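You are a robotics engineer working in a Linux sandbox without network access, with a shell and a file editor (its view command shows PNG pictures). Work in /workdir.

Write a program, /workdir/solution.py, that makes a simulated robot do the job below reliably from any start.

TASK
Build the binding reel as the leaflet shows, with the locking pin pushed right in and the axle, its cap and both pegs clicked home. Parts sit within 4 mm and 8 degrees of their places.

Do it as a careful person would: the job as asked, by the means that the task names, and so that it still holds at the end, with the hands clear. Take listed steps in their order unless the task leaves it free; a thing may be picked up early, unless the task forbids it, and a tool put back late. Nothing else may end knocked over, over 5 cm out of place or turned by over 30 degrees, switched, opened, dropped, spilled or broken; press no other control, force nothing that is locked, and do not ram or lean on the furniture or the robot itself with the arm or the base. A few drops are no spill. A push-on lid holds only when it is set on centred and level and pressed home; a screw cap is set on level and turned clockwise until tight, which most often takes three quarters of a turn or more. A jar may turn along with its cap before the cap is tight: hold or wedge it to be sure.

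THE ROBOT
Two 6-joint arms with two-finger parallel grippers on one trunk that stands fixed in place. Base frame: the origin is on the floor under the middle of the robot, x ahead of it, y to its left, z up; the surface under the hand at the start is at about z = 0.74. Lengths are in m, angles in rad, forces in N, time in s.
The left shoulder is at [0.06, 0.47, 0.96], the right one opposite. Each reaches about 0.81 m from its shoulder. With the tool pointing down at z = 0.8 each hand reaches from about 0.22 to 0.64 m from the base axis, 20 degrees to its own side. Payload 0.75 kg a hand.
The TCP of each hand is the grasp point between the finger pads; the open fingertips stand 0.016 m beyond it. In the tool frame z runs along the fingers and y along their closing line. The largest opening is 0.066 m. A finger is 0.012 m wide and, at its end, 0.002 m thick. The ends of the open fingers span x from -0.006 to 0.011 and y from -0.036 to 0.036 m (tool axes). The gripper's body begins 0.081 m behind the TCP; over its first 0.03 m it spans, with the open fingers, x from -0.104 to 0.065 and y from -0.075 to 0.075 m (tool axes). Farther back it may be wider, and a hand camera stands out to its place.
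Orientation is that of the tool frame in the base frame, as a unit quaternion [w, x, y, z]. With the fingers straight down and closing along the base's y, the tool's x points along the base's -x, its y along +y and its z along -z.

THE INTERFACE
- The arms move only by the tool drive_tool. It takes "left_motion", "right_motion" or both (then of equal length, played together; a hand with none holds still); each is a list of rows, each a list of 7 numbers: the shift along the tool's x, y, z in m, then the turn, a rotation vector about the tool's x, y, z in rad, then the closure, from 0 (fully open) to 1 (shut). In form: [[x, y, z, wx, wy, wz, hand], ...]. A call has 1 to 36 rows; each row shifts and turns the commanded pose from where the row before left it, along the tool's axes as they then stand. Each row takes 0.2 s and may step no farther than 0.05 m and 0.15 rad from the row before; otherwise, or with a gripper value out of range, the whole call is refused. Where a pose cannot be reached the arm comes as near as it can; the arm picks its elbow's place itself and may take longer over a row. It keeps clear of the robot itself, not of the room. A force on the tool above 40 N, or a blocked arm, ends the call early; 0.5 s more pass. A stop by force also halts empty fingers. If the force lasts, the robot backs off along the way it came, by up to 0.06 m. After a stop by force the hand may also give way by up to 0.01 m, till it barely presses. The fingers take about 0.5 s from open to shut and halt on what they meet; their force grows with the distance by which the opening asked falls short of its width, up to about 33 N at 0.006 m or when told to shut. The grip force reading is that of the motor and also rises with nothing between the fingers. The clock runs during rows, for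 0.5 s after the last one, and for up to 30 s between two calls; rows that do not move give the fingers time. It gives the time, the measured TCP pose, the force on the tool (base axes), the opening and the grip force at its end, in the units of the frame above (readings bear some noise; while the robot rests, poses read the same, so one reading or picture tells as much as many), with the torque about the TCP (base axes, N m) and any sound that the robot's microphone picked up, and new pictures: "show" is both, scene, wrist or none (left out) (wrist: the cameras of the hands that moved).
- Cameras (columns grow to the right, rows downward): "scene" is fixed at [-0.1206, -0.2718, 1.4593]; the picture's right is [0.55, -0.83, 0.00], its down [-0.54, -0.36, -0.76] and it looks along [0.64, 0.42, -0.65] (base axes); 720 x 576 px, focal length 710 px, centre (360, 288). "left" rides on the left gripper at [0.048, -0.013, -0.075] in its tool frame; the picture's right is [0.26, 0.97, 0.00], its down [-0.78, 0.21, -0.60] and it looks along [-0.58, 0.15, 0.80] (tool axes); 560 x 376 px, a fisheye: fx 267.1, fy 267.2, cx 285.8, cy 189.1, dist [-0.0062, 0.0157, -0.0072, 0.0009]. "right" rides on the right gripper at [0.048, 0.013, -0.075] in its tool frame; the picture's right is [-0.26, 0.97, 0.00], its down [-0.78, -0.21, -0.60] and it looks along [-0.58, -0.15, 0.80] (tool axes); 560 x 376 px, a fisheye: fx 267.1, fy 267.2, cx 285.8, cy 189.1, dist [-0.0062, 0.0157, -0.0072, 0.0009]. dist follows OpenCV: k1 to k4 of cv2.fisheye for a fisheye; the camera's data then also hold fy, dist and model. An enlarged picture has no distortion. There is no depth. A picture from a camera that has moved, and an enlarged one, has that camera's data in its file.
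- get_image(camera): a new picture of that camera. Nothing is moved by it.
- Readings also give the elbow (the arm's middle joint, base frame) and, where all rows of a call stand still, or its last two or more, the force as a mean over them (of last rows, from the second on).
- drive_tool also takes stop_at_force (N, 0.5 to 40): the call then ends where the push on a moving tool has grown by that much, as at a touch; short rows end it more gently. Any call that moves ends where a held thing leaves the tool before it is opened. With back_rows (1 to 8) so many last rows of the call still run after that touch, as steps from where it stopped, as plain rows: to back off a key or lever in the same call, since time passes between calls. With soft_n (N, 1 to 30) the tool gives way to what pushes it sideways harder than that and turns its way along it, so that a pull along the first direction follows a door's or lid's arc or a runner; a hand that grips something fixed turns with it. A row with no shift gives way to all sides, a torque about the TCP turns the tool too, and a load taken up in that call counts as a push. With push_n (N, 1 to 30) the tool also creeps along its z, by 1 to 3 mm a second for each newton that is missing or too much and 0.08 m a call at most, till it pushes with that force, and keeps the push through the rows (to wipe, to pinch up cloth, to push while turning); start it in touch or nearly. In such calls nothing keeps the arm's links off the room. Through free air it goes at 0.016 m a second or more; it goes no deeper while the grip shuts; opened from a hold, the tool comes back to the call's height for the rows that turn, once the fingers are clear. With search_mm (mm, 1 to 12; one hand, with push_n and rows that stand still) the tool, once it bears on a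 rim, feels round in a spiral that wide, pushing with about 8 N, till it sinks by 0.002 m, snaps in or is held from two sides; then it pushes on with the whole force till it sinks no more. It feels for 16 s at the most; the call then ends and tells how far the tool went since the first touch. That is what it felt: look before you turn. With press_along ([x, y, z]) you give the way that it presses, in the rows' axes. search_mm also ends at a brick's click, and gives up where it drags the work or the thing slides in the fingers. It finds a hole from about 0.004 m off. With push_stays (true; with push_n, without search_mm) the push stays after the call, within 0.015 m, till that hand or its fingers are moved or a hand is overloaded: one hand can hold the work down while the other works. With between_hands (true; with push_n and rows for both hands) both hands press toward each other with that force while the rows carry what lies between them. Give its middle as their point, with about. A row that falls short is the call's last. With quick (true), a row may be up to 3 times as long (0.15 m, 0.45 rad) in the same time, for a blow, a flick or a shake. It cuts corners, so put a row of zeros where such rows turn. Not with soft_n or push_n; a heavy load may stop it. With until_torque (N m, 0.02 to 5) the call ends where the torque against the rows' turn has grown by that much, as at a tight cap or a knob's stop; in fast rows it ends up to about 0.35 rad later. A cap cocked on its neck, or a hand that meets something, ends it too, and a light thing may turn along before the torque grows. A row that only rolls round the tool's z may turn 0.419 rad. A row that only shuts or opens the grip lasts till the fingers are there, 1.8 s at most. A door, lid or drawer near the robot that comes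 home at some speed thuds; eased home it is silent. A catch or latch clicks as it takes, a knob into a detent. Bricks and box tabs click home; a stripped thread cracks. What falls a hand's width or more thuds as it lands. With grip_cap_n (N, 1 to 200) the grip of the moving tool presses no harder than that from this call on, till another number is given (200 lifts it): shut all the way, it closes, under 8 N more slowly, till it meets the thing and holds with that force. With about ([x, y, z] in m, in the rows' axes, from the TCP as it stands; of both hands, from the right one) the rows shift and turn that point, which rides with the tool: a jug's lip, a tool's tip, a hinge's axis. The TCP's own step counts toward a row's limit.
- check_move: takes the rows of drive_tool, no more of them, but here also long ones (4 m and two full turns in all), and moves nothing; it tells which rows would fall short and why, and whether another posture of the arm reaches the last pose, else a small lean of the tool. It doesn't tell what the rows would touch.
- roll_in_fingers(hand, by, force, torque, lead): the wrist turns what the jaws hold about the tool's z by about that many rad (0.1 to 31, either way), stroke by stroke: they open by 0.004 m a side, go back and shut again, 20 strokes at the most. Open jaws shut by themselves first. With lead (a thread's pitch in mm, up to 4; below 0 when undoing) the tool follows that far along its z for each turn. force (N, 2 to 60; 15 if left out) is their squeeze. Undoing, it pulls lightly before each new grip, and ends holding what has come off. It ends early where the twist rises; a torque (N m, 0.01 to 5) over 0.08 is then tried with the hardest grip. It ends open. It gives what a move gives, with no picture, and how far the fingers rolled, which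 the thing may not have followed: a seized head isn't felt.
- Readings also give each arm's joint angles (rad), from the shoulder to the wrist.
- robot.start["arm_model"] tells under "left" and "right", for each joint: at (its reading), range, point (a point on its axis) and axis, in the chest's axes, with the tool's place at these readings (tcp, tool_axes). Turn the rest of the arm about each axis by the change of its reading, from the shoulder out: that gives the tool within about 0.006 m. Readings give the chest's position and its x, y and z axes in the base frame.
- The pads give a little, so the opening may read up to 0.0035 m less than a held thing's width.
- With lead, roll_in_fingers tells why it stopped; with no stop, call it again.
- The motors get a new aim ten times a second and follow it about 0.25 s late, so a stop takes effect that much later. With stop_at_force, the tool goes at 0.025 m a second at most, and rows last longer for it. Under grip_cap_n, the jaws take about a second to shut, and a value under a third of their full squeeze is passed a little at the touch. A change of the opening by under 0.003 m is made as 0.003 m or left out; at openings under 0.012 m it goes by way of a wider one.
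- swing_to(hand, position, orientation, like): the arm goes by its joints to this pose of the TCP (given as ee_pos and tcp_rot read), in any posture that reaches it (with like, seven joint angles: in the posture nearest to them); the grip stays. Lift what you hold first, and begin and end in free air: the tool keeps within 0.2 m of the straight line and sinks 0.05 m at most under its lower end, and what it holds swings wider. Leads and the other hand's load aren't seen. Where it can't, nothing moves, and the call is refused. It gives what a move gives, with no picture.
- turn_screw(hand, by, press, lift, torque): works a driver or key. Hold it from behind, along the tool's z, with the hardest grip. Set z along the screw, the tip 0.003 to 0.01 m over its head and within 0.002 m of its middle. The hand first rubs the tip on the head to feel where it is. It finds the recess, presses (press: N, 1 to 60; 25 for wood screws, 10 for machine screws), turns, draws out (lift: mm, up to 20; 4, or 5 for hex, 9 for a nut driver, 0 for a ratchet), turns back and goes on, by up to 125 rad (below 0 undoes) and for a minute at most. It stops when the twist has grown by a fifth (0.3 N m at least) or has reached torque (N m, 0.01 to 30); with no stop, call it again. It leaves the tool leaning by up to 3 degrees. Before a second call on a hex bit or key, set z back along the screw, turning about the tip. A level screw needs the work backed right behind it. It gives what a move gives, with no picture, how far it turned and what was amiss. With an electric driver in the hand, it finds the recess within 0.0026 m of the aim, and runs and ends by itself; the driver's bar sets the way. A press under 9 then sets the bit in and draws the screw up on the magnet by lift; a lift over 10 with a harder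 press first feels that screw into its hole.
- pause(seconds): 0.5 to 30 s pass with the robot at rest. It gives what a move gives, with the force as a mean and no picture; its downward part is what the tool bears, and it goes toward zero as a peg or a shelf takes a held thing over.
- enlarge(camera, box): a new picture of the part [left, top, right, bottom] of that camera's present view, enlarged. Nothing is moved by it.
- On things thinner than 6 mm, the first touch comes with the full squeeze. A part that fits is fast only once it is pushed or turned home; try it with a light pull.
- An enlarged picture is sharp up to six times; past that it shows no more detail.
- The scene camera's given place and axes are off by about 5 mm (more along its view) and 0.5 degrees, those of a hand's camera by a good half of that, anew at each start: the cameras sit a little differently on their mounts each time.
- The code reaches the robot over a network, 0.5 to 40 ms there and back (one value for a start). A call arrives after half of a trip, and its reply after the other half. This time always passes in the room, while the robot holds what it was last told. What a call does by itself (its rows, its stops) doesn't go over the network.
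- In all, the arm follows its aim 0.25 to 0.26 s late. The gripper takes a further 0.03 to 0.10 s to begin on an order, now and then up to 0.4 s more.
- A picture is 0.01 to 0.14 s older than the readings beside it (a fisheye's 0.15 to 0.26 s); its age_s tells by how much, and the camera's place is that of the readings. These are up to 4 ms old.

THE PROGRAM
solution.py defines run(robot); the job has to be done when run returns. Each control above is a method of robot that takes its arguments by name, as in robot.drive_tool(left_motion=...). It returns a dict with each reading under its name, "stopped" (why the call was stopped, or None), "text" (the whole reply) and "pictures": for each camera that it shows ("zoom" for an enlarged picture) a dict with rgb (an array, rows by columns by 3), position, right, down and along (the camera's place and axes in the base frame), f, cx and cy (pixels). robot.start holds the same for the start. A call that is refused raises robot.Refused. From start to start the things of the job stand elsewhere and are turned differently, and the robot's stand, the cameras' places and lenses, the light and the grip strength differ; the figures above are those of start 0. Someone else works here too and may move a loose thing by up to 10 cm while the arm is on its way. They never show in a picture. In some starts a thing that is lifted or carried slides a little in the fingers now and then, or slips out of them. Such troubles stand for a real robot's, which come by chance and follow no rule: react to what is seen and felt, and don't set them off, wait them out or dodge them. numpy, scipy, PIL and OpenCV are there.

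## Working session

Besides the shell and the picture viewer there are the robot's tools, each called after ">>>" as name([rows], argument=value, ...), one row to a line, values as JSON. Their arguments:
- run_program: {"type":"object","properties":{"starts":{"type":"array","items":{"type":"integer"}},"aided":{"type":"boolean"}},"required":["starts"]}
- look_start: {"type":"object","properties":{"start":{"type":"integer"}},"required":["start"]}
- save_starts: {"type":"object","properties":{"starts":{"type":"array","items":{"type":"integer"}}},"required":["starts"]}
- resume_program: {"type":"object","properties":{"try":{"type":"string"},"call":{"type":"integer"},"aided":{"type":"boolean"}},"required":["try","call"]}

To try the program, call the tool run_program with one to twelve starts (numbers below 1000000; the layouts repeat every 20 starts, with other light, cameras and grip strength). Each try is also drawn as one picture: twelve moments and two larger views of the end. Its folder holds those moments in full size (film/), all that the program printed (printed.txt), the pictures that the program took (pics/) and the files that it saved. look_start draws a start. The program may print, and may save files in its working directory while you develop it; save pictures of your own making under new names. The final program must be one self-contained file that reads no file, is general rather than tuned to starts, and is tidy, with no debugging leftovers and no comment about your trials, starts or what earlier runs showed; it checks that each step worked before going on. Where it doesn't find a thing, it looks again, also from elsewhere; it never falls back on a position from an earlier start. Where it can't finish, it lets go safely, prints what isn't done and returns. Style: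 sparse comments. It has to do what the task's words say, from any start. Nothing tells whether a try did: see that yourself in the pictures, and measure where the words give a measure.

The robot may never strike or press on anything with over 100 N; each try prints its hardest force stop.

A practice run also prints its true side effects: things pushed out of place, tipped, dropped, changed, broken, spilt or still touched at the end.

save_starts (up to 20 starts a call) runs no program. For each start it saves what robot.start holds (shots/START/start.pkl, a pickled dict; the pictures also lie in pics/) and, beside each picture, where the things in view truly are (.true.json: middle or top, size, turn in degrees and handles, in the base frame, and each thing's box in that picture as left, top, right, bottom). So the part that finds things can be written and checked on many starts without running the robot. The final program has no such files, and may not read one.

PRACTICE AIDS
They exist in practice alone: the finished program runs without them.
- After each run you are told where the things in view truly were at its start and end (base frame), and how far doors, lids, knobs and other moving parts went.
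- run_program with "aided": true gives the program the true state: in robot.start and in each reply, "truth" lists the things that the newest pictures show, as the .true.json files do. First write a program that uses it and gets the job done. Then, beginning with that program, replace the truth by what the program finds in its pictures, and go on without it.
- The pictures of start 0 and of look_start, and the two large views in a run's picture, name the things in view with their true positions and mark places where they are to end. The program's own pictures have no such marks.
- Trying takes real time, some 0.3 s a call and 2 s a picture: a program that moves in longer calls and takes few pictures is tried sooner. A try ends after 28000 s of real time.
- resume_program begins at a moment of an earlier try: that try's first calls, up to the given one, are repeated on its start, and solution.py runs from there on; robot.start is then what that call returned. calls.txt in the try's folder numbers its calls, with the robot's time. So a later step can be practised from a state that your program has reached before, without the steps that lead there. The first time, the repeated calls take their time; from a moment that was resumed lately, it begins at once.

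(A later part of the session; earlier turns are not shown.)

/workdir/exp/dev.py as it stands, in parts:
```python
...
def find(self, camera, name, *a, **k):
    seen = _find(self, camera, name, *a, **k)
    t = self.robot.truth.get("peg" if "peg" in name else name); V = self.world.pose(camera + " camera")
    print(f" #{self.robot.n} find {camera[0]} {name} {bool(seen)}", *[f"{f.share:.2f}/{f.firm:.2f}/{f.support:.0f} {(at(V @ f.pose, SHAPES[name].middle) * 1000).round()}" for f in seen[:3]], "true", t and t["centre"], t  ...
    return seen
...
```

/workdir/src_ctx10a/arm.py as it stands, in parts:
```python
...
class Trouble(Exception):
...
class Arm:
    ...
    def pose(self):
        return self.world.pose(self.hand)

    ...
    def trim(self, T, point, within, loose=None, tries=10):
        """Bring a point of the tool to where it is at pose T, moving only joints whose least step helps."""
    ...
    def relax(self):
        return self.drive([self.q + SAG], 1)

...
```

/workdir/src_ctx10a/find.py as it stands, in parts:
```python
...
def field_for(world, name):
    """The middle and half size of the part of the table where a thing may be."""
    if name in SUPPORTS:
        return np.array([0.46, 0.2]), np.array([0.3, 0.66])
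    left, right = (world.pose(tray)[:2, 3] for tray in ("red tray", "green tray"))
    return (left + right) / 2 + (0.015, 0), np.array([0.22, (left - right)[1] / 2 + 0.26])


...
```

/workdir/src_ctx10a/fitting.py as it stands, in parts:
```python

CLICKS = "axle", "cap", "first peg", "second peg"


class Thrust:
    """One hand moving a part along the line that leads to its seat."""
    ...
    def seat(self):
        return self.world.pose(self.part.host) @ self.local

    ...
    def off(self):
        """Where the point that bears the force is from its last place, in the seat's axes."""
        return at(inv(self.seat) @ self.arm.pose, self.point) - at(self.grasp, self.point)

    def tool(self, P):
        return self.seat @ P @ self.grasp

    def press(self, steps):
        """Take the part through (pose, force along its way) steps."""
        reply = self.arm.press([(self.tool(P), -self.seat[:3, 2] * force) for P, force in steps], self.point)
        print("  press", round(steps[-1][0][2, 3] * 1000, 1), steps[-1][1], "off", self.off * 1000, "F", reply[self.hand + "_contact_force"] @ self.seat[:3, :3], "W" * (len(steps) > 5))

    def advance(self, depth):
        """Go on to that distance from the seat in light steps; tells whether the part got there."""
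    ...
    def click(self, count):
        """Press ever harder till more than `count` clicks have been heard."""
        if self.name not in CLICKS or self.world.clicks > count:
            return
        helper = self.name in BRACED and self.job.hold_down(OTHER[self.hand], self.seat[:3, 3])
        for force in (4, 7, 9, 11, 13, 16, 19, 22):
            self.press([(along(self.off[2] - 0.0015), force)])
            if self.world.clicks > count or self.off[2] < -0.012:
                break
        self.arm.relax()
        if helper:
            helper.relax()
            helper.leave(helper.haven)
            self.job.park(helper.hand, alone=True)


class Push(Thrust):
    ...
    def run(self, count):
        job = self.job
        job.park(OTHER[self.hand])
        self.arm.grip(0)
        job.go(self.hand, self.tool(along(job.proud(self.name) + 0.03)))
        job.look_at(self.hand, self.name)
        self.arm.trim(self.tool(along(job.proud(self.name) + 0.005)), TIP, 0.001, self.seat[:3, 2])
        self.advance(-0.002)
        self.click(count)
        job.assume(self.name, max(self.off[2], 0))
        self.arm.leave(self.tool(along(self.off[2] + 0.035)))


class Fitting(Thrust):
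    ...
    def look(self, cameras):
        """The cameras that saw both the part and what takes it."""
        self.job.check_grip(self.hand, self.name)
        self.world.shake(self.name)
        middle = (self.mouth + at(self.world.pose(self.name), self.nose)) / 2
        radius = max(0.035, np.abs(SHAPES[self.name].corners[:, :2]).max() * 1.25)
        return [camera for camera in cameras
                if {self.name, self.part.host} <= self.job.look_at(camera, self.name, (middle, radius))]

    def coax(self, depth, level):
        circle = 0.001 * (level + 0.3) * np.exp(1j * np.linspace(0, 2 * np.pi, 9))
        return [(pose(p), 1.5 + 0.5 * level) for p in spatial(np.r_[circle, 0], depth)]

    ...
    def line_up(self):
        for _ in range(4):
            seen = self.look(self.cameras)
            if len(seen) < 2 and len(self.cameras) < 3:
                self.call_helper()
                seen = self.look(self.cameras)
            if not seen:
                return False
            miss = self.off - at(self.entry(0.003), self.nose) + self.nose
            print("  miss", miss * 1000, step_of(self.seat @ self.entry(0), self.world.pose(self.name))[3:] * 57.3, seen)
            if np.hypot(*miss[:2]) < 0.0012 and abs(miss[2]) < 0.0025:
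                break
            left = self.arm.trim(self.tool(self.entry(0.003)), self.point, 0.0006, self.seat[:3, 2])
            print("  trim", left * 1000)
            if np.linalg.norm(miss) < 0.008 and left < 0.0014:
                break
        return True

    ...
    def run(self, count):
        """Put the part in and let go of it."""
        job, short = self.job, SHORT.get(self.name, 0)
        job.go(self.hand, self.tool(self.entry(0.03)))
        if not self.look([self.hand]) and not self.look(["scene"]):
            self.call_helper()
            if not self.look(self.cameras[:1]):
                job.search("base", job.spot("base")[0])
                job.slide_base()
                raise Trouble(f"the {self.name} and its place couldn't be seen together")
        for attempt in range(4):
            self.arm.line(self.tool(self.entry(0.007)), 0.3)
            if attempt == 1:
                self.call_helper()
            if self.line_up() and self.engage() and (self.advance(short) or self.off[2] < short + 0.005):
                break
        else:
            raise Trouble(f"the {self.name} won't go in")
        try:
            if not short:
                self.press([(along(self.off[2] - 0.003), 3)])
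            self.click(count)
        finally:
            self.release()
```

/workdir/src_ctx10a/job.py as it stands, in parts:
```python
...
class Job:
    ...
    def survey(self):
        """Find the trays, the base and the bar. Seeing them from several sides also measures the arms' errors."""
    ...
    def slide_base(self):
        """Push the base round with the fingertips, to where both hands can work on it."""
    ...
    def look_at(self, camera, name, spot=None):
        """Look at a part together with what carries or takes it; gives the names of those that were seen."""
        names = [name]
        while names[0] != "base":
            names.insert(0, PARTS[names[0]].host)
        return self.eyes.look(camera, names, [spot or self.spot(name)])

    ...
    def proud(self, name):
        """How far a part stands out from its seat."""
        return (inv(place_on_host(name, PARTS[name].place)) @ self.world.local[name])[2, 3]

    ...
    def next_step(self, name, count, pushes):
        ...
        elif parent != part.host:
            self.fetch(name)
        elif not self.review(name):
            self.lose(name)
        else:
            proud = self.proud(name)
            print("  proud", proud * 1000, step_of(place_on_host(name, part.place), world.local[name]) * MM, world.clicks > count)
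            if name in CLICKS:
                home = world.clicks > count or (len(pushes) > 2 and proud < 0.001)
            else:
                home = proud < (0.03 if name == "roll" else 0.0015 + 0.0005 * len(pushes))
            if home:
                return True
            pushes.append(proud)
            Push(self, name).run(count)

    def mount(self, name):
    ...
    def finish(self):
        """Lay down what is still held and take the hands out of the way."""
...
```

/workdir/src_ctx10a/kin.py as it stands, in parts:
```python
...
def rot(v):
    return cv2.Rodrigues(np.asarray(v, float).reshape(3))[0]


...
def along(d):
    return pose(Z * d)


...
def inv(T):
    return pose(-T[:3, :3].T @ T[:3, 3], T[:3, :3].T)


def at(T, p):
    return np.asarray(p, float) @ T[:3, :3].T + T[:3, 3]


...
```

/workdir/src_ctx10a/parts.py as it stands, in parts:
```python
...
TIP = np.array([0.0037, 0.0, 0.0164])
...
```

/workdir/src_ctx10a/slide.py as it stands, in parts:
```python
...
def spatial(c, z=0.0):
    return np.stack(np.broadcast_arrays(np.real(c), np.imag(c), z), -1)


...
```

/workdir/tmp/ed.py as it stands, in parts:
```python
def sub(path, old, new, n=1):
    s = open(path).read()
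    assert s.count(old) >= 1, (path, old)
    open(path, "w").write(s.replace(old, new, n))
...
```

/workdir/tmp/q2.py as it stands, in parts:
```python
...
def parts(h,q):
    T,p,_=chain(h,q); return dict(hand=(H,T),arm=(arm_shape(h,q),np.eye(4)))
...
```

```bash
cd /workdir; for d in runs/04[0-5]_start*; do awk '/== survey/{exit} /find [lr] bar/{l=$0} END{print l}' $d/trace.txt | cut -c1-120 | awk -v d=$d '{printf "%s %s | ", substr(d,15), $6}' ; done; echo; sed -n 328,384p runs/045_start120/trace.txt | cut -c1-250
```

```text
41 0.93/422 | 42 0.97/369 | 44 0.95/336 | 46 0.74/207 | 47 0.98/421 | 49 0.46/169 | 50 0.91/350 | 52 0.98/342 | 55 0.98/414 | 56 0.90/416 | 57 0.82/149 | 58 0.96/421 | 61 0.92/0.80/392 | 63 0.96/0.91/333 | 66 0.97/0.92/370 | 68 0.97/0.94/341 | 70 0.98/0.93/369 | 75 0.96/0.90/354 | 20  | 21  | 22  | 23  | 25  | 28  | 22  | 24  | 25  | 28  | 100  | 101 0.96/0.84/368 | 102 0.97/0.93/364 | 103 0.93/0.81/323 | 104 0.95/0.90/337 | 105 0.96/0.92/361 | 106 0.97/0.93/364 | 107 0.98/0.95/372 | 108 0.96/0.92/337 | 109 0.98/0.92/423 | 110 0.96/0.94/420 | 111 0.98/0.92/369 | 112 0.96/0.91/339 | 113 0.65/0.57/260 | 114 0.98/0.94/369 | 115 0.99/0.97/374 | 116 0.92/0.81/421 | 117 0.94/0.79/322 | 118 0.97/0.95/397 | 119 0.97/0.95/379 | 120 0.97/0.93/332 | 125 0.96/0.90/338 | 127 0.98/0.96/367 | 130 0.96/0.91/357 | 
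 #628 s: base 0.92/0.82/318 0.4mm 0.0d; post 0.99/0.97/68 0.7mm 0.4d; axle 0.64/0.58/76 0.2mm 0.1d; axle 0.64/0.58/75 0.4mm 0.4d; crank disc 0.84/0.79/772 0.6mm 0.8d
  proud 0.17471418820834417 [  0.62   0.23   0.17  -0.99  -0.66 -60.16] False
  TRUE crank disc age 0 [ 2.42  0.56 -3.  ] tilt 91 base [0.466, 0.125, 0.766] 174.0
== crank disc call 628 t 1006.7 real 1934 cpu 234
fetch cap from green tray right 0.48 [-0.01  0.65 -0.76]
 #635 r: green tray 0.75/0.63/178 2.3mm 0.6d; cap 0.77/0.65/343 1.5mm 0.2d
  trim 1.2516058760894873
  gap 0.0266 off [-0.57  0.2  -0.38 -0.11  0.3  -0.22]
 #647 r: cap 0.70/0.66/398 0.5mm 1.2d
  in hand [0.04 0.01 0.19 0.33 1.2  0.01]
place cap 0.42 [ 0.68  0.44 -0.59]
 #652 r: base 0.93/0.82/165 1.4mm 0.3d; post -; axle -; cap 0.65/0.60/356 0.5mm 0.3d; cap 0.65/0.59/355 0.5mm 0.3d
 #655 s: base 0.96/0.95/74 0.1mm 0.0d; post 0.96/0.92/22 0.1mm 0.0d; axle -; cap -
 #659 l: base 0.87/0.71/101 0.6mm 0.1d; post -; axle 0.77/0.68/68 0.5mm 0.1d; cap 0.58/0.50/359 2.8mm 0.6d; cap 0.58/0.50/360 2.9mm 0.6d
 #663 l: base 0.83/0.60/101 0.3mm 0.0d; post -; axle 0.81/0.67/69 0.3mm 0.1d; cap 0.40/0.32/201 0.8mm 1.2d; cap 0.41/0.32/201 0.8mm 1.3d; cap 0.41/0.32/201 0.9mm 1.4d
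 #666 s: base 0.91/0.79/110 0.2mm 0.1d; post -; axle -; cap -
 #669 r: base 0.95/0.90/154 0.3mm 0.1d; post -; axle -; cap 0.66/0.56/327 0.9mm 0.8d; cap 0.65/0.55/320 0.8mm 0.8d
 #674 l: base 0.87/0.68/139 0.7mm 0.3d; post -; axle 0.74/0.51/62 0.4mm 0.2d; cap 0.38/0.28/237 0.5mm 0.4d; cap 0.38/0.28/236 0.5mm 0.4d; cap 0.39/0.32/253 1.1mm 0.5d
 #677 s: base 0.95/0.91/111 0.3mm 0.1d; post -; axle -; cap -
 #680 r: base 0.91/0.72/144 0.4mm 0.1d; post -; axle -; cap 0.67/0.57/340 0.2mm 0.4d
 #684 l: base 0.86/0.64/147 0.4mm 0.1d; post -; axle 0.78/0.68/62 0.4mm 0.2d; cap 0.42/0.35/252 0.7mm 0.6d; cap 0.42/0.35/254 0.7mm 0.6d; cap 0.41/0.32/252 0.6mm 0.5d
 #687 s: base 0.95/0.92/111 0.2mm 0.1d; post -; axle -; cap -
 #690 r: base 0.91/0.75/145 0.3mm 0.1d; post -; axle -; cap 0.67/0.58/333 0.1mm 0.3d
 #694 l: base 0.87/0.66/150 0.3mm 0.1d; post -; axle 0.71/0.56/62 0.4mm 0.1d; cap 0.39/0.28/250 0.8mm 0.6d; cap 0.39/0.28/250 0.8mm 0.6d; cap 0.39/0.28/250 0.9mm 0.6d
 #697 s: base 0.94/0.90/109 0.2mm 0.1d; post -; axle -; cap -
 #700 r: base 0.91/0.75/146 0.2mm 0.1d; post -; axle -; cap 0.68/0.59/335 0.2mm 0.4d
Trying again: the cap won't go in.
place cap 0.44 [ 0.69  0.43 -0.59]
 #708 r: base 0.97/0.93/171 0.5mm 0.1d; post -; axle 0.73/0.69/15 0.8mm 0.2d; cap 0.67/0.62/359 0.1mm 0.5d
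 #711 s: base 0.95/0.94/74 0.1mm 0.0d; post 1.00/1.00/24 0.1mm 0.0d; axle -; cap -
 #715 l: base 0.90/0.73/105 0.6mm 0.1d; post -; axle 0.78/0.74/71 0.2mm 0.0d; cap 0.56/0.45/324 2.9mm 0.7d; cap 0.56/0.45/324 3.0mm 0.8d
 #719 l: base 0.90/0.75/103 0.3mm 0.1d; post -; axle 0.82/0.79/72 0.2mm 0.1d; cap 0.40/0.29/236 1.1mm 0.4d; cap 0.40/0.29/237 1.1mm 0.4d; cap 0.40/0.30/235 1.2mm 0.5d
 #722 s: base 0.96/0.93/112 0.2mm 0.1d; post -; axle -; cap -
 #725 r: base 0.95/0.91/152 0.3mm 0.1d; post -; axle -; cap 0.67/0.59/334 0.8mm 0.5d
 #730 l: base 0.88/0.65/100 0.2mm 0.0d; post -; axle 0.80/0.67/72 0.1mm 0.0d; cap 0.38/0.26/236 1.7mm 0.3d; cap 0.40/0.24/258 0.8mm 0.3d; cap 0.37/0.26/237 2.0mm 0.4d
 #733 s: base 0.94/0.90/111 0.2mm 0.0d; post -; axle -; cap -
 #736 r: base 0.92/0.76/146 0.2mm 0.1d; post -; axle -; cap 0.66/0.59/337 0.2mm 0.3d
 #740 l: base 0.90/0.71/102 0.2mm 0.1d; post -; axle 0.84/0.77/73 0.1mm 0.1d; cap 0.38/0.24/233 1.6mm 0.3d; cap 0.38/0.24/233 1.7mm 0.3d; cap 0.38/0.24/234 1.8mm 0.4d
 #743 s: base 0.93/0.88/110 0.2mm 0.1d; post -; axle -; cap -
 #746 r: base 0.92/0.74/146 0.1mm 0.0d; post -; axle -; cap 0.69/0.60/341 0.3mm 0.5d
 #750 l: base 0.87/0.70/102 0.1mm 0.1d; post -; axle 0.80/0.71/71 0.2mm 0.1d; cap 0.39/0.27/237 1.4mm 0.4d; cap 0.39/0.28/238 1.5mm 0.5d; cap 0.39/0.28/238 1.6mm 0.6d
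 #753 s: base 0.96/0.93/111 0.2mm 0.1d; post -; axle -; cap -
 #756 r: base 0.92/0.77/148 0.1mm 0.0d; post -; axle -; cap 0.67/0.61/339 0.2mm 0.3d
Trying again: the cap won't go in.
SEARCH base [0.46 0.12 0.77]
 #765 find s base True 0.97/0.94/217 [461. 121. 768.] 0.63/0.47/178 [461. 122. 767.] true [0.466, 0.125, 0.766] 0
 #769 l: red tray 0.85/0.64/147 2.2mm 0.1d; green tray -
 #772 find l base True 0.84/0.73/438 [462. 122. 766.] 0.71/0.52/274 [462. 122. 766.] 0.58/0.04/205 [412.  83. 770.] true [0.466, 0.125, 0.766] 0
 #775 s: base 0.96/0.91/703 1.2mm 0.1d; post 0.99/0.98/81 0.3mm 0.2d; axle 0.55/0.48/37 0.0mm 0.2d; axle 0.52/0.45/35 0.1mm 0.4d; axle 0.52/0.43/35 0.4mm 0.7d; spacer -; plain disc 0.81/0.55/421 1.6mm 4.5d; roll 0.90/0.70/61 0.6mm 0.4d; crank disc 0.
place cap 0.44 [ 0.68  0.43 -0.59]
 #780 r: base 0.94/0.79/165 1.1mm 0.3d; post -; axle 0.74/0.52/87 1.8mm 0.2d; cap 0.66/0.59/356 0.3mm 0.2d; cap 0.66/0.59/357 0.3mm 0.2d
 #784 s: base 0.95/0.92/108 0.2mm 0.1d; post -; axle -; cap -
 #787 r: base 0.94/0.89/154 0.3mm 0.1d; post -; axle -; cap 0.64/0.55/317 0.5mm 0.4d; cap 0.65/0.56/317 0.5mm 0.5d
 #791 l: base 0.88/0.62/181 1.0mm 0.3d; post -; axle 0.71/0.53/53 0.8mm 0.2d; cap 0.45/0.37/228 1.0mm 0.5d; cap 0.45/0.38/229 1.1mm 0.5d; cap 0.45/0.38/229 1.1mm 0.5d
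 #794 s: base 0.95/0.92/109 0.2mm 0.1d; post -; axle -; cap -
 #797 r: base 0.95/0.88/158 0.2mm 0.0d; post -; axle -; cap 0.67/0.59/327 0.7mm 0.2d
  miss [3.29 3.74 1.8 ] [0.38 0.07 0.2 ] ['left']
```

```bash
cd /workdir; rm -f tmp/a.png; python tmp/v.py 045_start120 700 663:1 663:1r 669:1 666:1
```

```text
(no output)
```

View /workdir/tmp/a.png

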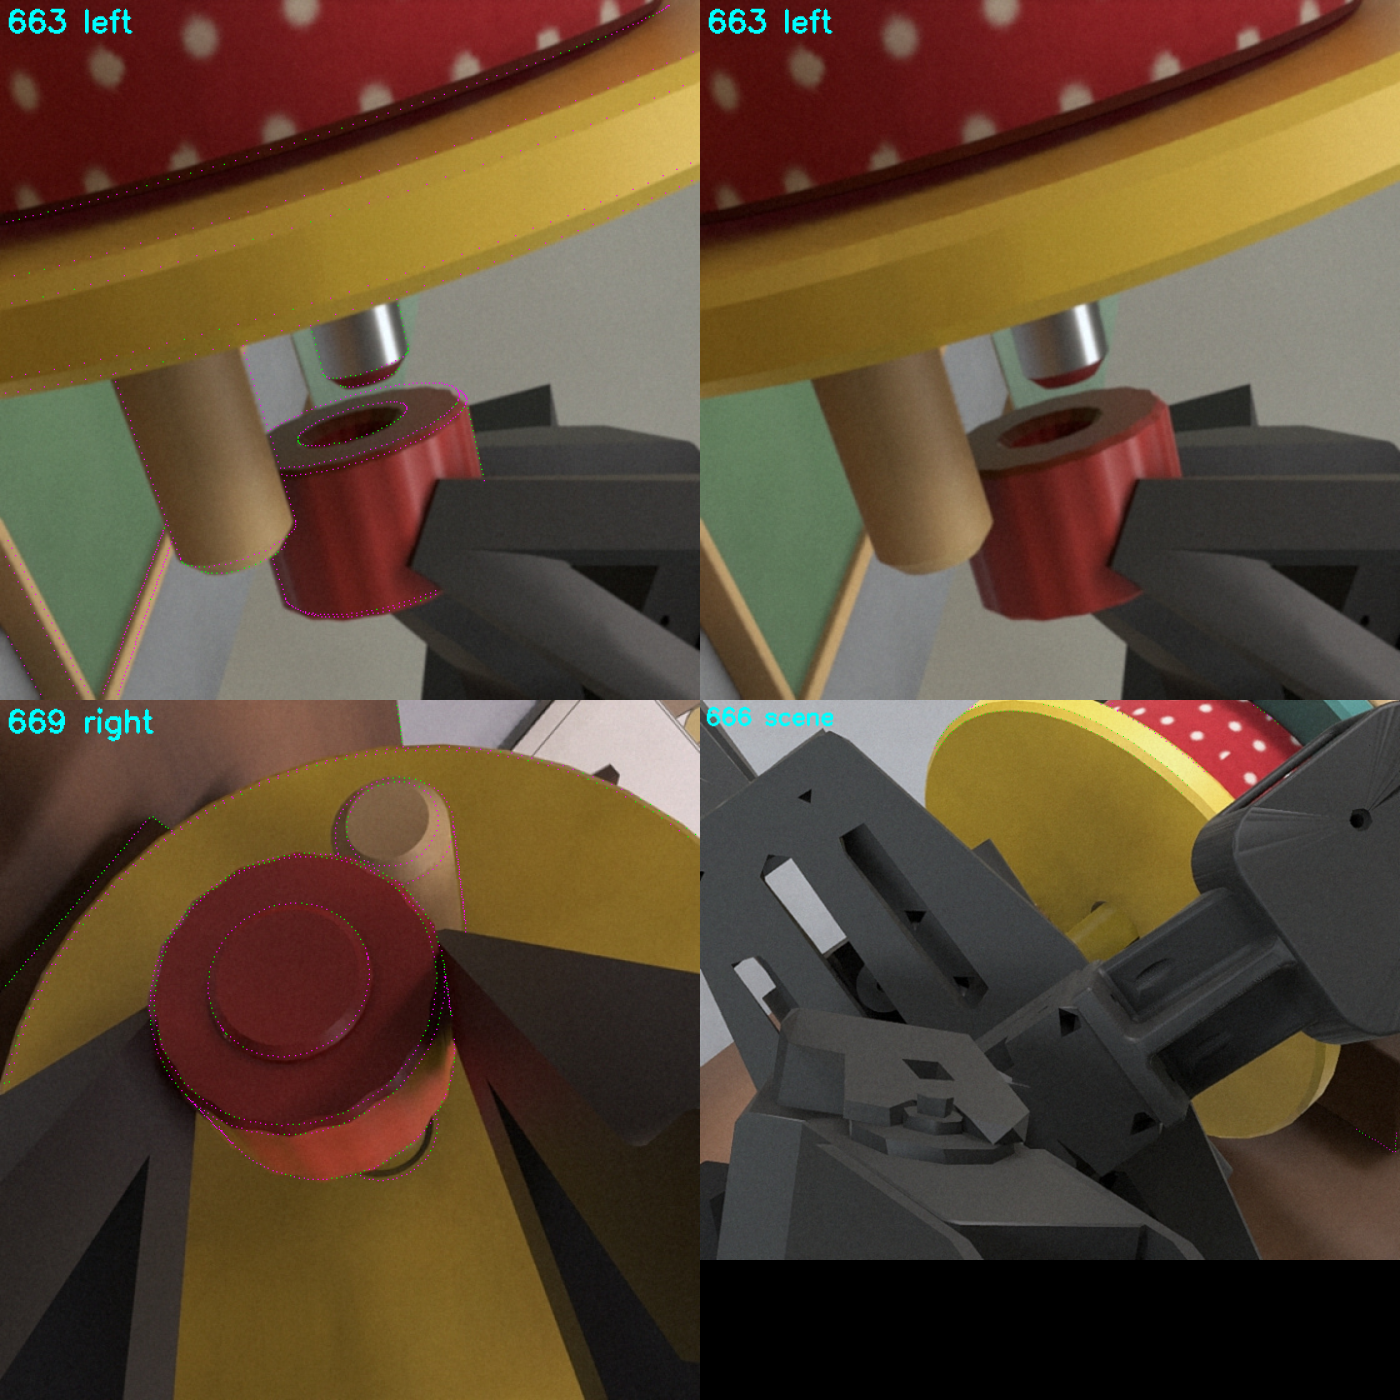

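```bash
cd /workdir; awk '/== survey/{p=1} /== slid/{p=0} p' runs/045_start114/trace.txt | cut -c1-200; for d in runs/045*; do echo $d $(grep -c "^  shove" $d/trace.txt) $(grep "== slid" $d/trace.txt) $(grep "^base off" $d/trace.txt | tail -1) $(grep "== end" $d/trace.txt); done
```

```text
== survey call 59 t 151.0 real 340 cpu 56
base off [  4.75  93.85 169.97] -1.0 0.81
 #63 l: base 0.96/0.93/245 1.3mm 0.5d
    step 0.2 lag -3.2 z 9 drag 5.6 [-1.8, -8.5, -2.5]
    step 0.43 lag -0.8 z 10 drag 5.5 [-1.5, -9.2, -3.3]
    step 0.63 lag -0.3 z 11 drag 5.5 [-2.1, -7.3, -1.4]
    step 0.83 lag -0.4 z 11 drag 5.4 [-0.2, -7.3, -2.8]
    step 1 lag -0.1 z 11 drag 5.4 [-2.4, -7.8, -0.6]
  shove left [-0.11-0.09j -0.39+0.92j  0.06+0.j  ] [ 0.05  0.37 -0.93] part 1.0 strain 0.18
 #74 l: base 0.89/0.77/320 19.3mm 2.3d; red tray 0.87/0.00/12 1.1mm 0.0d; green tray -
  miss [17.77  6.04  2.32] of -29.0
base off [ 29.7  145.48 142.99] -1.0 0.81
 #78 l: base 0.95/0.89/179 1.9mm 0.3d
    step 0.2 lag -4.3 z 13 drag 5.5 [3.6, 6.1, 1.4]
    step 0.43 lag 14.5 z 15 drag 7.5 [8.1, 7.6, 2.2]
    step 0.52 lag 25.0 z 15 drag 9.5 [4.4, 15.1, 12.1]
    step 0.53 lag 9.5 z 15 drag 11.0 [2.6, 12.6, 9.2]
    step 0.65 lag -11.4 z 15 drag 10.0 [7.8, 7.5, 4.9]
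    step 0.94 lag -0.7 z 16 drag 9.9 [10.4, 7.3, 4.9]
    step 1 lag 7.3 z 16 drag 11.1 [6.2, 12.8, 15.5]
    step 1 lag 7.1 z 16 drag 12.3 [6.2, 14.6, 13.0]
    step 1 lag 7.0 z 16 drag 13.5 [3.9, 15.6, 14.9]
   #90 drive_tool ['stopped in row 2 (left hand): the arm was blocked (hand on something outside); the commanded pose is now the measured one'] stopped in row 2 (left hand): the arm was blocked (hand 
    step 1 lag 7.2 z 16 drag 14.7 [1.4, -0.7, -0.9]
  shove left [0.11+0.09j 0.39-0.92j 0.06+0.j  ] [ 0.05 -0.47 -0.88] part 0.94 strain 0.71
 #94 l: base 1.00/0.99/191 6.0mm 0.4d; red tray -; green tray 0.24/0.00/3 1.1mm 0.1d
  miss [-5.38 -2.   -0.28] of -28.0
base off [ -5.19 101.97 115.15] -1.0 0.81
 #98 l: base 0.92/0.85/252 0.8mm 0.2d
    step 0.2 lag 1.0 z 12 drag 7.0 [-6.1, 5.9, 1.4]
    step 0.39 lag 2.4 z 13 drag 7.4 [-3.4, 7.5, 1.5]
    step 0.57 lag -12.0 z 16 drag 6.4 [-2.0, 2.9, 2.5]
    step 0.88 lag -16.2 z 14 drag 5.4 [-4.1, 0.8, 1.4]
  shove left [-0.13+0.06j  0.92+0.39j  0.06+0.j  ] [-0.09 -0.46 -0.88] part 1.04 strain 0.38
 #108 l: base 0.23/0.07/81 8.4mm 10.1d; base 0.20/0.05/66 25.6mm 3.8d; base 0.43/0.24/151 30.6mm 17.3d; red tray 0.80/0.30/11 0.9mm 0.1d; green tray 0.72/0.64/84 2.0mm 0.4d
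 #110 s: base 0.17/0.07/38 6.2mm 1.7d; base 0.17/0.06/38 6.2mm 1.7d; base 0.41/0.30/86 46.2mm 14.9d
Trying again: the base didn't slide as expected.
SEARCH base [0.43 0.18 0.77]
 #116 find s base True 0.96/0.95/234 [402. 209. 766.] 0.73/0.57/141 [402. 210. 766.] true [0.398, 0.208, 0.766] 0
 #120 l: red tray 0.84/0.72/187 0.7mm 0.3d; green tray -
 #123 find l base True 0.98/0.97/609 [402. 210. 767.] 0.64/0.41/373 [402. 210. 767.] true [0.398, 0.208, 0.766] 0
base off [ -1.06  79.89 108.59] -1.0 0.81
 #127 l: base 0.99/0.99/121 1.1mm 0.2d
    step 0.29 lag -0.3 z 13 drag 6.8 [6.9, -11.7, -1.0]
    step 0.58 lag 1.2 z 15 drag 7.0 [5.9, -11.8, -0.2]
    step 0.84 lag 0.3 z 15 drag 7.0 [4.7, -10.6, 0.6]
    step 1 lag 1.1 z 16 drag 7.2 [5.2, -12.7, 0.9]
  shove left [ 0.13-0.06j -0.92-0.39j  0.04+0.j  ] [ 0.  0. -1.] part 0.98 strain 0.13
 #137 l: base 0.97/0.86/120 1.5mm 0.7d; red tray -; green tray 0.93/0.26/87 1.8mm 0.2d
  miss [-0.21  1.48  0.79] of -16.0
base off [-18.23 116.72  93.11] -1.0 0.81
 #141 l: base 0.94/0.90/267 1.4mm 0.2d
    step 0.2 lag 1.9 z 13 drag 7.1 [-1.7, 7.8, 1.1]
    step 0.38 lag 1.9 z 12 drag 7.5 [-2.5, 6.8, 1.6]
    step 0.56 lag 2.0 z 14 drag 7.8 [-2.5, 10.5, 2.6]
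    step 0.74 lag 1.2 z 14 drag 8.0 [-4.0, 9.2, 4.0]
    step 0.93 lag 0.1 z 14 drag 8.0 [-0.5, 9.8, 5.1]
    step 1 lag 0.3 z 14 drag 8.1 [-1.4, 11.3, 5.7]
  shove left [-0.13+0.06j  0.92+0.39j  0.06+0.j  ] [ 0.05 -0.37 -0.93] part 1.0 strain 0.53
 #153 l: base 0.94/0.91/330 15.6mm 2.4d; red tray -; green tray 0.32/0.20/45 0.7mm 0.3d; green tray 0.43/0.34/52 1.5mm 0.6d; green tray 0.47/0.32/54 1.3mm 0.6d
  miss [  3.24 -14.63   2.5 ] of -24.0
base off [-24.23  60.44  71.96] -1.0 0.81
 #157 l: base 0.94/0.81/186 0.6mm 0.2d
    step 0.2 lag -2.4 z 13 drag 6.0 [-12.1, 6.7, 8.3]
    step 0.42 lag -3.3 z 14 drag 5.5 [-13.4, 6.3, 12.0]
    step 0.65 lag -2.5 z 14 drag 5.1 [-14.5, 6.5, 10.9]
    step 0.87 lag -4.8 z 15 drag 4.3 [-10.7, 5.7, 8.6]
    step 1 lag -3.6 z 15 drag 3.7 [-11.4, 6.5, 9.6]
  shove left [-0.11-0.09j -0.2 +0.98j  0.06+0.j  ] [ 0.52  0.35 -0.78] part 1.03 strain 0.13
 #168 l: base 0.86/0.79/328 5.9mm 0.4d; red tray 0.81/0.66/102 2.2mm 0.5d; green tray -
  miss [ 3.79  4.42 -0.27] of -28.0
base off [30.73 27.5  43.83] -1.0 0.81
 #173 r: base 0.98/0.95/144 1.4mm 0.2d
    step 0.2 lag 8.3 z 9 drag 7.6 [8.3, -1.9, 0.3]
    step 0.33 lag -0.6 z 10 drag 7.5 [8.4, -3.5, 1.6]
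    step 0.54 lag 0.1 z 12 drag 7.5 [3.1, -12.6, 4.9]
    step 0.74 lag 2.1 z 13 drag 7.8 [3.6, -11.0, 5.1]
    step 0.92 lag -0.6 z 14 drag 7.7 [2.2, -13.8, 9.0]
    step 1 lag -11.3 z 13 drag 6.7 [0.9, -6.1, 1.1]
  shove right [0.11+0.09j 0.39-0.92j 0.06+0.j  ] [ 0.23  0.24 -0.94] part 1.09 strain 0.73
 #185 r: base 0.96/0.93/280 17.2mm 3.2d; red tray -; green tray -
  miss [-16.    -3.33   3.25] of -32.0
base off [ 0.14 78.63 15.17] -1.0 0.81
 #190 l: base 0.97/0.95/254 1.5mm 0.3d
    step 0.2 lag -1.2 z 12 drag 8.0 [-4.0, 8.1, 1.0]
    step 0.42 lag 0.0 z 12 drag 8.0 [-3.9, 8.9, 0.6]
    step 0.62 lag 1.3 z 11 drag 8.3 [-3.7, 8.3, 0.8]
    step 0.8 lag 1.2 z 11 drag 8.5 [-2.7, 11.4, 2.1]
    step 0.98 lag 1.2 z 11 drag 8.6 [-3.2, 9.7, 0.6]
  shove left [-0.06-0.09j  0.  +1.j    0.06+0.j  ] [ 0.02 -0.37 -0.93] part 0.97 strain 0.47
 #201 l: base 0.97/0.94/253 1.0mm 4.0d; red tray -; green tray 0.31/0.17/22 0.7mm 0.1d; green tray 0.27/0.11/20 1.4mm 0.2d; green tray 0.50/0.26/35 2.2mm 0.2d
  miss [ 0.02  0.85 -3.94] of -11.0
base off [ 4.58 19.84 -0.25] 0.71 0.81
runs/045_start112 8 == slid call 167 t 321.6 real 629 cpu 81 base off [13.17 4.42 -1.98] -1.0 0.14 == end call 914 t 1367.8 real 2802 cpu 270
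runs/045_start113 3 == slid call 108 t 226.4 real 443 cpu 65 base off [-4.93 -2.99 -0.8 ] 0.35 0.33 == end call 961 t 1631.9 real 3100 cpu 443
runs/045_start114 8 == slid call 201 t 399.4 real 743 cpu 108 base off [ 4.58 19.84 -0.25] 0.71 0.81 == end call 1026 t 1653.3 real 3242 cpu 402
runs/045_start115 3 == slid call 105 t 234.3 real 495 cpu 72 base off [ 2.18 2.93 -5.79] 0.54 0.63 == end call 816 t 1244.9 real 2537 cpu 270
runs/045_start116 10 == slid call 217 t 427.9 real 769 cpu 106 base off [14.82 -3.51 0.16] 0.81 0.89 == end call 903 t 1359.2 real 2696 cpu 284
runs/045_start117 2 == slid call 91 t 207.6 real 462 cpu 69 base off [-1.78 2.53 3.7 ] 0.6 0.71 == end call 839 t 1258.1 real 2599 cpu 276
runs/045_start118 2 == slid call 85 t 196.5 real 460 cpu 69 base off [10.03 12.93 -5.7 ] 0.81 0.89 == end call 1072 t 1752.7 real 3705 cpu 455
runs/045_start119 5 == slid call 151 t 323.3 real 651 cpu 101 base off [-8.32 3.28 3.71] 0.88 0.89 == end call 815 t 1297.3 real 2631 cpu 305
runs/045_start120 11 == slid call 218 t 460.5 real 859 cpu 125 base off [17.39 1.87 -0.15] 0.59 0.71 == end call 1019 t 1550.3 real 3126 cpu 355
runs/045_start125 15 == slid call 276 t 559.5 real 996 cpu 137 base off [20.29 -7.58 -3.6 ] 0.43 0.68 == end call 1020 t 1609.5 real 3177 cpu 337
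runs/045_start127 10 == slid call 209 t 424.5 real 780 cpu 110 base off [-4.74 13.98 -0.49] 0.73 0.76 == end call 1089 t 1662.4 real 3286 cpu 365
runs/045_start130 7 == slid call 162 t 326.6 real 620 cpu 83 base off [ 9.55 12.69 -2.4 ] 0.51 0.65 == end call 851 t 1368.8 real 2718 cpu 303
```

```bash
cd /workdir; cp -r src src_ctx11a; cat tmp/ed.py; cat src/kin.py | sed -n 1,100p; cat src/slide.py
```

```text
def sub(path, old, new, n=1):
    s = open(path).read()
    assert s.count(old) >= 1, (path, old)
    open(path, "w").write(s.replace(old, new, n))
def between(path, a, b, new):
    s = open(path).read(); i = s.index(a); j = s.index(b, i) if b else len(s)
    open(path, "w").write(s[:i] + new + s[j:])
import copy
import itertools
from collections import namedtuple
from functools import cached_property, lru_cache

import numpy as np
import cv2
from scipy import fft
from scipy.spatial import ConvexHull
from scipy.spatial.transform import Rotation

X, Y, Z = np.eye(3)


def rot(v):
    return cv2.Rodrigues(np.asarray(v, float).reshape(3))[0]


def rotvec(R):
    return Rotation.from_matrix(R).as_rotvec()


def unit(v):
    v = np.asarray(v, float)
    return v / (np.linalg.norm(v, axis=-1, keepdims=True) + 1e-12)


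def pose(p=(0, 0, 0), R=None):
    T = np.eye(4)
    T[:3, 3] = p
    if R is not None:
        T[:3, :3] = R
    return T


def flat(x, y, z, yaw):
    return pose((x, y, z), rot(Z * yaw))


def along(d):
    return pose(Z * d)


def spun(a):
    return pose(R=rot(Z * a))


def inv(T):
    return pose(-T[:3, :3].T @ T[:3, 3], T[:3, :3].T)


def at(T, p):
    return np.asarray(p, float) @ T[:3, :3].T + T[:3, 3]


def yaw_of(T):
    return np.arctan2(T[1, 0], T[0, 0])


def wrap(a):
    return (a + np.pi) % (2 * np.pi) - np.pi


def apart(A, B):
    """Shift and turn that lead from pose B to pose A, in the common axes."""
    return np.r_[A[:3, 3] - B[:3, 3], rotvec(A[:3, :3] @ B[:3, :3].T)]


def nudged(T, d):
    return pose(T[:3, 3] + d[:3], rot(d[3:]) @ T[:3, :3])


def raised(T, height):
    return along(height) @ T


def level(T):
    return flat(T[0, 3], T[1, 3], TABLE, yaw_of(T))


def aim(p, z, y):
    """Pose at p with the given z axis and its y axis as near to y as can be."""
    z = unit(z)
    x = unit(np.cross(y, z))
    return pose(p, np.c_[x, np.cross(z, x), z])


UPPER, BEND, FORE, WRIST = 0.30585, 0.19595, 0.3, 0.1997
SIDE, OTHER = {"left": 1, "right": -1}, {"left": "right", "right": "left"}
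LOW = np.array([-2.0, -1.7, 0.1, -2.8, 0.15, -2.85])
HIGH = np.array([2.0, 1.2, 2.9, 2.8, 2.1, 2.85])


def shoulder(hand):
    return np.array([0.06, 0.47 * SIDE[hand], 0.96])


def chain(hand, q):
    """Tool pose, joint points and joint axes at these six joint angles."""
    s, o = SIDE[hand], shoulder(hand)


# On the table's plane, points and directions are complex numbers.
BASE_HALF, TRAY_HALF = 0.13 + 0.085j, 0.15 + 0.125j
BASE_DRAG, BASE_RADIUS = 9.0, 0.125
Shove = namedtuple("Shove", "point force length")
SHOVES = Shove(*map(np.array, zip(*[
    (k * point, k * inward * np.exp(1j * skew), length)
    for point, inward in [(x + 0.085j, -1j) for x in (-0.108, -0.055, 0, 0.055, 0.108)]
    + [(0.13 + y * 1j, -1) for y in (-0.062, 0, 0.062)]
    for k in (1, -1) for skew in (-0.4, -0.2, 0, 0.2, 0.4) for length in (0.014, 0.026, 0.042, 0.06)])))


def planar(T):
    return T[0, 3] + 1j * T[1, 3], yaw_of(T)


def spatial(c, z=0.0):
    return np.stack(np.broadcast_arrays(np.real(c), np.imag(c), z), -1)


def shoved(place, yaw, shove, part=1.0):
    """Where the base gets to when it is pushed at a point of its edge."""
    turn = (np.conj(shove.point) * shove.force).imag / BASE_RADIUS ** 2 * shove.length * part
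    return place + shove.force * shove.length * part * np.exp(1j * (yaw + turn / 2)), yaw + turn


def base_clearance(world, place, yaw):
    """How far the base there keeps from the trays, the leaflet and the table's front edge."""
    def corners(c, a, half):
        return [c + k * np.exp(1j * a) * h for k in (1, -1) for h in (half, np.conj(half))]

    def outside(points, c, a, half):
        local = [(p - c) * np.exp(-1j * a) for p in points]
        return [np.maximum(abs(p.real) - half.real, abs(p.imag) - half.imag) for p in local]

    trays, own = [planar(world.pose(name)) for name in OWNER], corners(place, yaw, BASE_HALF)
    gaps = [0.21 - abs((p - (trays[0][0] + trays[1][0]) / 2).real + 0.005) for p in own]
    for tray in trays:
        gaps += outside(own, *tray, TRAY_HALF) + outside(corners(*tray, TRAY_HALF), place, yaw, BASE_HALF)
    return np.min(gaps, 0)


def station_rating(rooms, B):
    """How easily the hands reach their work with the base at pose B."""
    return min(max(rooms[OWNER[PARTS[name].tray]].ease(B @ PARTS[name].place @ spun(spin) @ grasp.pose)[1]
                   for spin in spins for grasp in HOLDS[name].grasps[-2:])
               for name, spins in (("post", [0]), ("roll", [-1.2, 1.2]), ("cap", [-1.2, -0.9, 0.9, 1.2])))


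def base_station(world):
    """Where the base has to stand for both hands to reach their work, with the axle toward the robot."""
    rooms, options = {hand: Room(world, hand) for hand in SIDE}, []
    middle = np.mean([world.pose(name)[0, 3] for name in OWNER])
    for x in middle + np.arange(-0.06, 0.001, 0.015):
        for yaw in np.radians([160, 167, 174, 181]):
            for y in np.arange(0.07, 0.28, 0.01):
                free, B = base_clearance(world, x + 1j * y, yaw), flat(x, y, TABLE, yaw)
                if free > 0.02:
                    options.append((min(station_rating(rooms, B), 0.9) + min(free, 0.035) * 5 + 0.2 * yaw - 0.3 * (x + y), B))
    return best(options)[1]


def strain(hand, point, force):
    """Roughly, how far a shoulder gives way when its hand pushes there in that direction; from 1 on it is of no use."""
    arm = point - complex(*shoulder(hand)[:2])
    near = np.min([abs(arm - 0.216 * force * lean) for lean in (0.3, 0.3 + 0.5j, 0.3 - 0.5j, 0.5j, -0.5j)], 0)
    return abs(arm * (np.conj(arm) * force).imag) / 0.42 + (near > 0.57)


def first_shove(world, goal, allowed, depth=14, beam=300):
    """The number of the shove that begins the best way toward the goal, by a beam search; None if none is worth it."""
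    def left(place, yaw):
        turn = np.maximum(abs(yaw - heading) - 0.07, 0)
        return np.maximum(abs(place - target) - 0.012, 0) / (0.012 + 0.06 * np.minimum(turn, 0.3)) + turn / 0.05

    def effort(place, yaw):
        point, force = place + SHOVES.point * np.exp(1j * yaw), SHOVES.force * np.exp(1j * yaw)
        return np.minimum(*(strain(hand, point, force) for hand in SIDE)) + ((point - 0.03 * force).real > leaflet)

    place, yaw = map(np.atleast_1d, planar(world.pose("base")))
    (target, heading), leaflet = planar(goal), leaflet_foot(world) - 0.01
    heading, first, spent, visited = yaw[0] + wrap(heading - yaw[0]), None, np.zeros(1), []
    least, chosen = min(0.014, base_clearance(world, place, yaw)[0] - 0.002), (left(place, yaw)[0], None)
    for step in range(1, depth):
        if chosen[0] <= spent.min() + 0.4:
            break
        ends = [shoved(place[:, None], yaw[:, None], SHOVES, part) for part in (0, 0.5, 1)]
        hard = np.maximum(effort(*ends[0]), effort(*ends[2]))
        fine = np.all([hard < 1] + [base_clearance(world, *end) > least for end in ends[1:]], 0)
        row, column = np.nonzero(fine & (allowed | (step > 1)))
        place, yaw, first = ends[2][0][row, column], ends[2][1][row, column], column if step == 1 else first[row]
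        spent = spent[row] + 0.4 + 1.5 * hard[row, column] ** 4
        cells = np.round([place.real / 0.01, place.imag / 0.01, yaw / 0.05]).T @ (1, 1e3, 1e6)
        order = np.argsort(left(place, yaw) + spent)
        order = order[np.sort(np.unique(cells[order], return_index=True)[1])]
        order = order[~np.isin(cells[order], visited)][:beam]
        if not len(order):
            break
        place, yaw, first, spent, visited = place[order], yaw[order], first[order], spent[order], np.r_[visited, cells[order]]
        chosen = min(chosen, (left(place, yaw)[0] + spent[0], first[0]), key=lambda pair: pair[0])
    return chosen[1]


def track(place, yaw, shove, part):
    """The point that is pushed and the direction of the push, after that part of a shove."""
    place, yaw = shoved(place, yaw, shove, part)
    return place + np.exp(1j * yaw) * shove.point, np.exp(1j * yaw) * shove.force


def shove_pose(world, shove, hands):
    """The hand for a shove, and its pose as it meets the base: (score, (hand, pose))."""
    points, forces = track(*planar(world.pose("base")), shove, np.array([0, 0.5, 1]))
    ahead, options = spatial(forces[1]), []
    side, shifts = np.cross(Z, ahead), [spatial(-0.012 * forces[0], z) for z in (0, 0.05)] + [*spatial(points[1:] - points[0])]
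    for hand in hands:
        room, firm = Room(world, hand, 0, skip=("base", *ROBOT)), 1 - 0.6 * min(strain(hand, points, forces).max(), 1) ** 2
        for lean, sway, k in itertools.product((0.4, 0.2, 0.0), (-0.7, -0.35, 0, 0.35, 0.7), (1, -1)):
            tips = spatial(points[0], TABLE + 0.011) - ahead * (0.009 - 0.01 * lean)
            T = aim(tips, lean * ahead + sway * side - Z, k * side) @ pose(-TIP)
            score = room.rate([pose(shift) @ T for shift in shifts], 0.005)
            options.append((score * firm * (1 + lean - 0.3 * abs(sway)), (hand, T)))
    return best(options)


def plan_shove(world, goal, hands):
    """The next shove, its hand and its pose; None if the base can't be brought nearer to the goal."""
    allowed = np.ones(len(SHOVES.point), bool)
    while (i := first_shove(world, goal, allowed)) is not None:
        shove = Shove(*(column[i] for column in SHOVES))
        score, (hand, T) = shove_pose(world, shove, hands)
        if score > 0.13:
            return shove, hand, T
        allowed &= (SHOVES.point != shove.point) | (SHOVES.length < shove.length)
```

```bash
cd /workdir/tmp; cat > e.py <<'EOF'
from ed import *
F='../src/find.py'
sub(F,'''    return (left + right) / 2 + (0.015, 0), np.array([0.22, (left - right)[1] / 2 + 0.26])''',
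'''    # It ends before the leaflet, whose drawings look like parts.
    return (left + right) / 2 - (0.015, 0), np.array([0.19, (left - right)[1] / 2 + 0.26])''')
F='../src/fitting.py'
sub(F,'''CLICKS = "axle", "cap", "first peg", "second peg"
''','''CLICKS = "axle", "cap", "first peg", "second peg"
CIRCLE = np.exp(1j * np.linspace(0, 2 * np.pi, 9))
''')
sub(F,'''        circle = 0.001 * (level + 0.3) * np.exp(1j * np.linspace(0, 2 * np.pi, 9))
        return [(pose(p), 1.5 + 0.5 * level) for p in spatial(np.r_[circle, 0], depth)]''',
'''        return [(pose(p), 1.5 + 0.5 * level) for p in spatial(0.001 * (level + 0.3) * np.r_[CIRCLE, 0], depth)]''')
sub(F,'''        """Press ever harder till more than `count` clicks have been heard."""''',
'''        """Press ever harder, and then rock the part too, till more than `count` clicks have been heard."""''')
sub(F,'''        for force in (4, 7, 9, 11, 13, 16, 19, 22):
            self.press([(along(self.off[2] - 0.0015), force)])
            if self.world.clicks > count or self.off[2] < -0.012:''',
'''        # The post leans back under a push, which tilts the axle's hole upward.
        rocking = spatial(0.035 * np.r_[CIRCLE, 0]) + 0.02 * np.cross(Z, self.seat[2, :3])
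        for step, force in enumerate((4, 7, 9, 11, 11, 13, 16, 19, 22, 25)):
            leans = rocking if step > 3 else [0 * Z]
            self.press([(pose(Z * (self.off[2] - 0.0015), rot(lean)), force) for lean in leans])
            if self.world.clicks > count or self.off[2] < -0.014:''')
sub(F,'''        job.look_at(self.hand, self.name)
        self.arm.trim(self.tool(along(job.proud(self.name) + 0.005)), TIP, 0.001, self.seat[:3, 2])
        self.advance(-0.002)
''','''        job.look_at(self.hand, self.name)
        # A part that stands askew is met at its end, and drawn into line only under pressure.
        in_line, end = self.grasp, Z * at(self.grasp, TIP)[2]
        self.grasp = pose(at(inv(self.seat) @ self.world.pose(self.name), end) * (1, 1, 0)) @ in_line
        self.arm.trim(self.tool(along(job.proud(self.name) + 0.005)), TIP, 0.001, self.seat[:3, 2])
        self.advance(-0.002)
        self.grasp = in_line
''')
sub(F,'''        """The cameras that saw both the part and what takes it."""''',
'''        """How many of these cameras saw the part, or what takes it, if that is fewer."""''')
sub(F,'''        return [camera for camera in cameras
                if {self.name, self.part.host} <= self.job.look_at(camera, self.name, (middle, radius))]''',
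'''        seen = [self.job.look_at(camera, self.name, (middle, radius)) for camera in cameras]
        return min(sum(name in names for names in seen) for name in (self.name, self.part.host))''')
sub(F,"if len(seen) < 2 and len(self.cameras) < 3:","if seen < 2 and len(self.cameras) < 3:")
sub(F,"if not self.look(self.cameras[:1]):","if not self.look(self.cameras[:1]) and not self.look(self.cameras):")
F='../src/job.py'
sub(F,'''                home = world.clicks > count or (len(pushes) > 2 and proud < 0.001)
''','''                home = world.clicks > count
''')
sub(F,'''            pushes.append(proud)
''','''            if len(pushes) > 6:
                raise Trouble(f"the {name} won't go home")
            pushes.append(proud)
''')
EOF
python e.py; cd ..; cat > exp/axle.py <<'EOF'

START = int(os.getcwd().split("start")[-1])
_click = Thrust.click
def click(self, count):
    if isinstance(self, Fitting) and self.name == "axle" and START % 2:
        return self.arm.relax()
    _click(self, count)
Thrust.click = click
def _run(robot):
    job = Job(robot)
    job.survey(); job.slide_base()
    for name in ("post", "pin", "axle"):
        job.mount(name)
    job.finish()
EOF
./build.sh exp/dev.py exp/axle.py
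```

```text
(no output)
```

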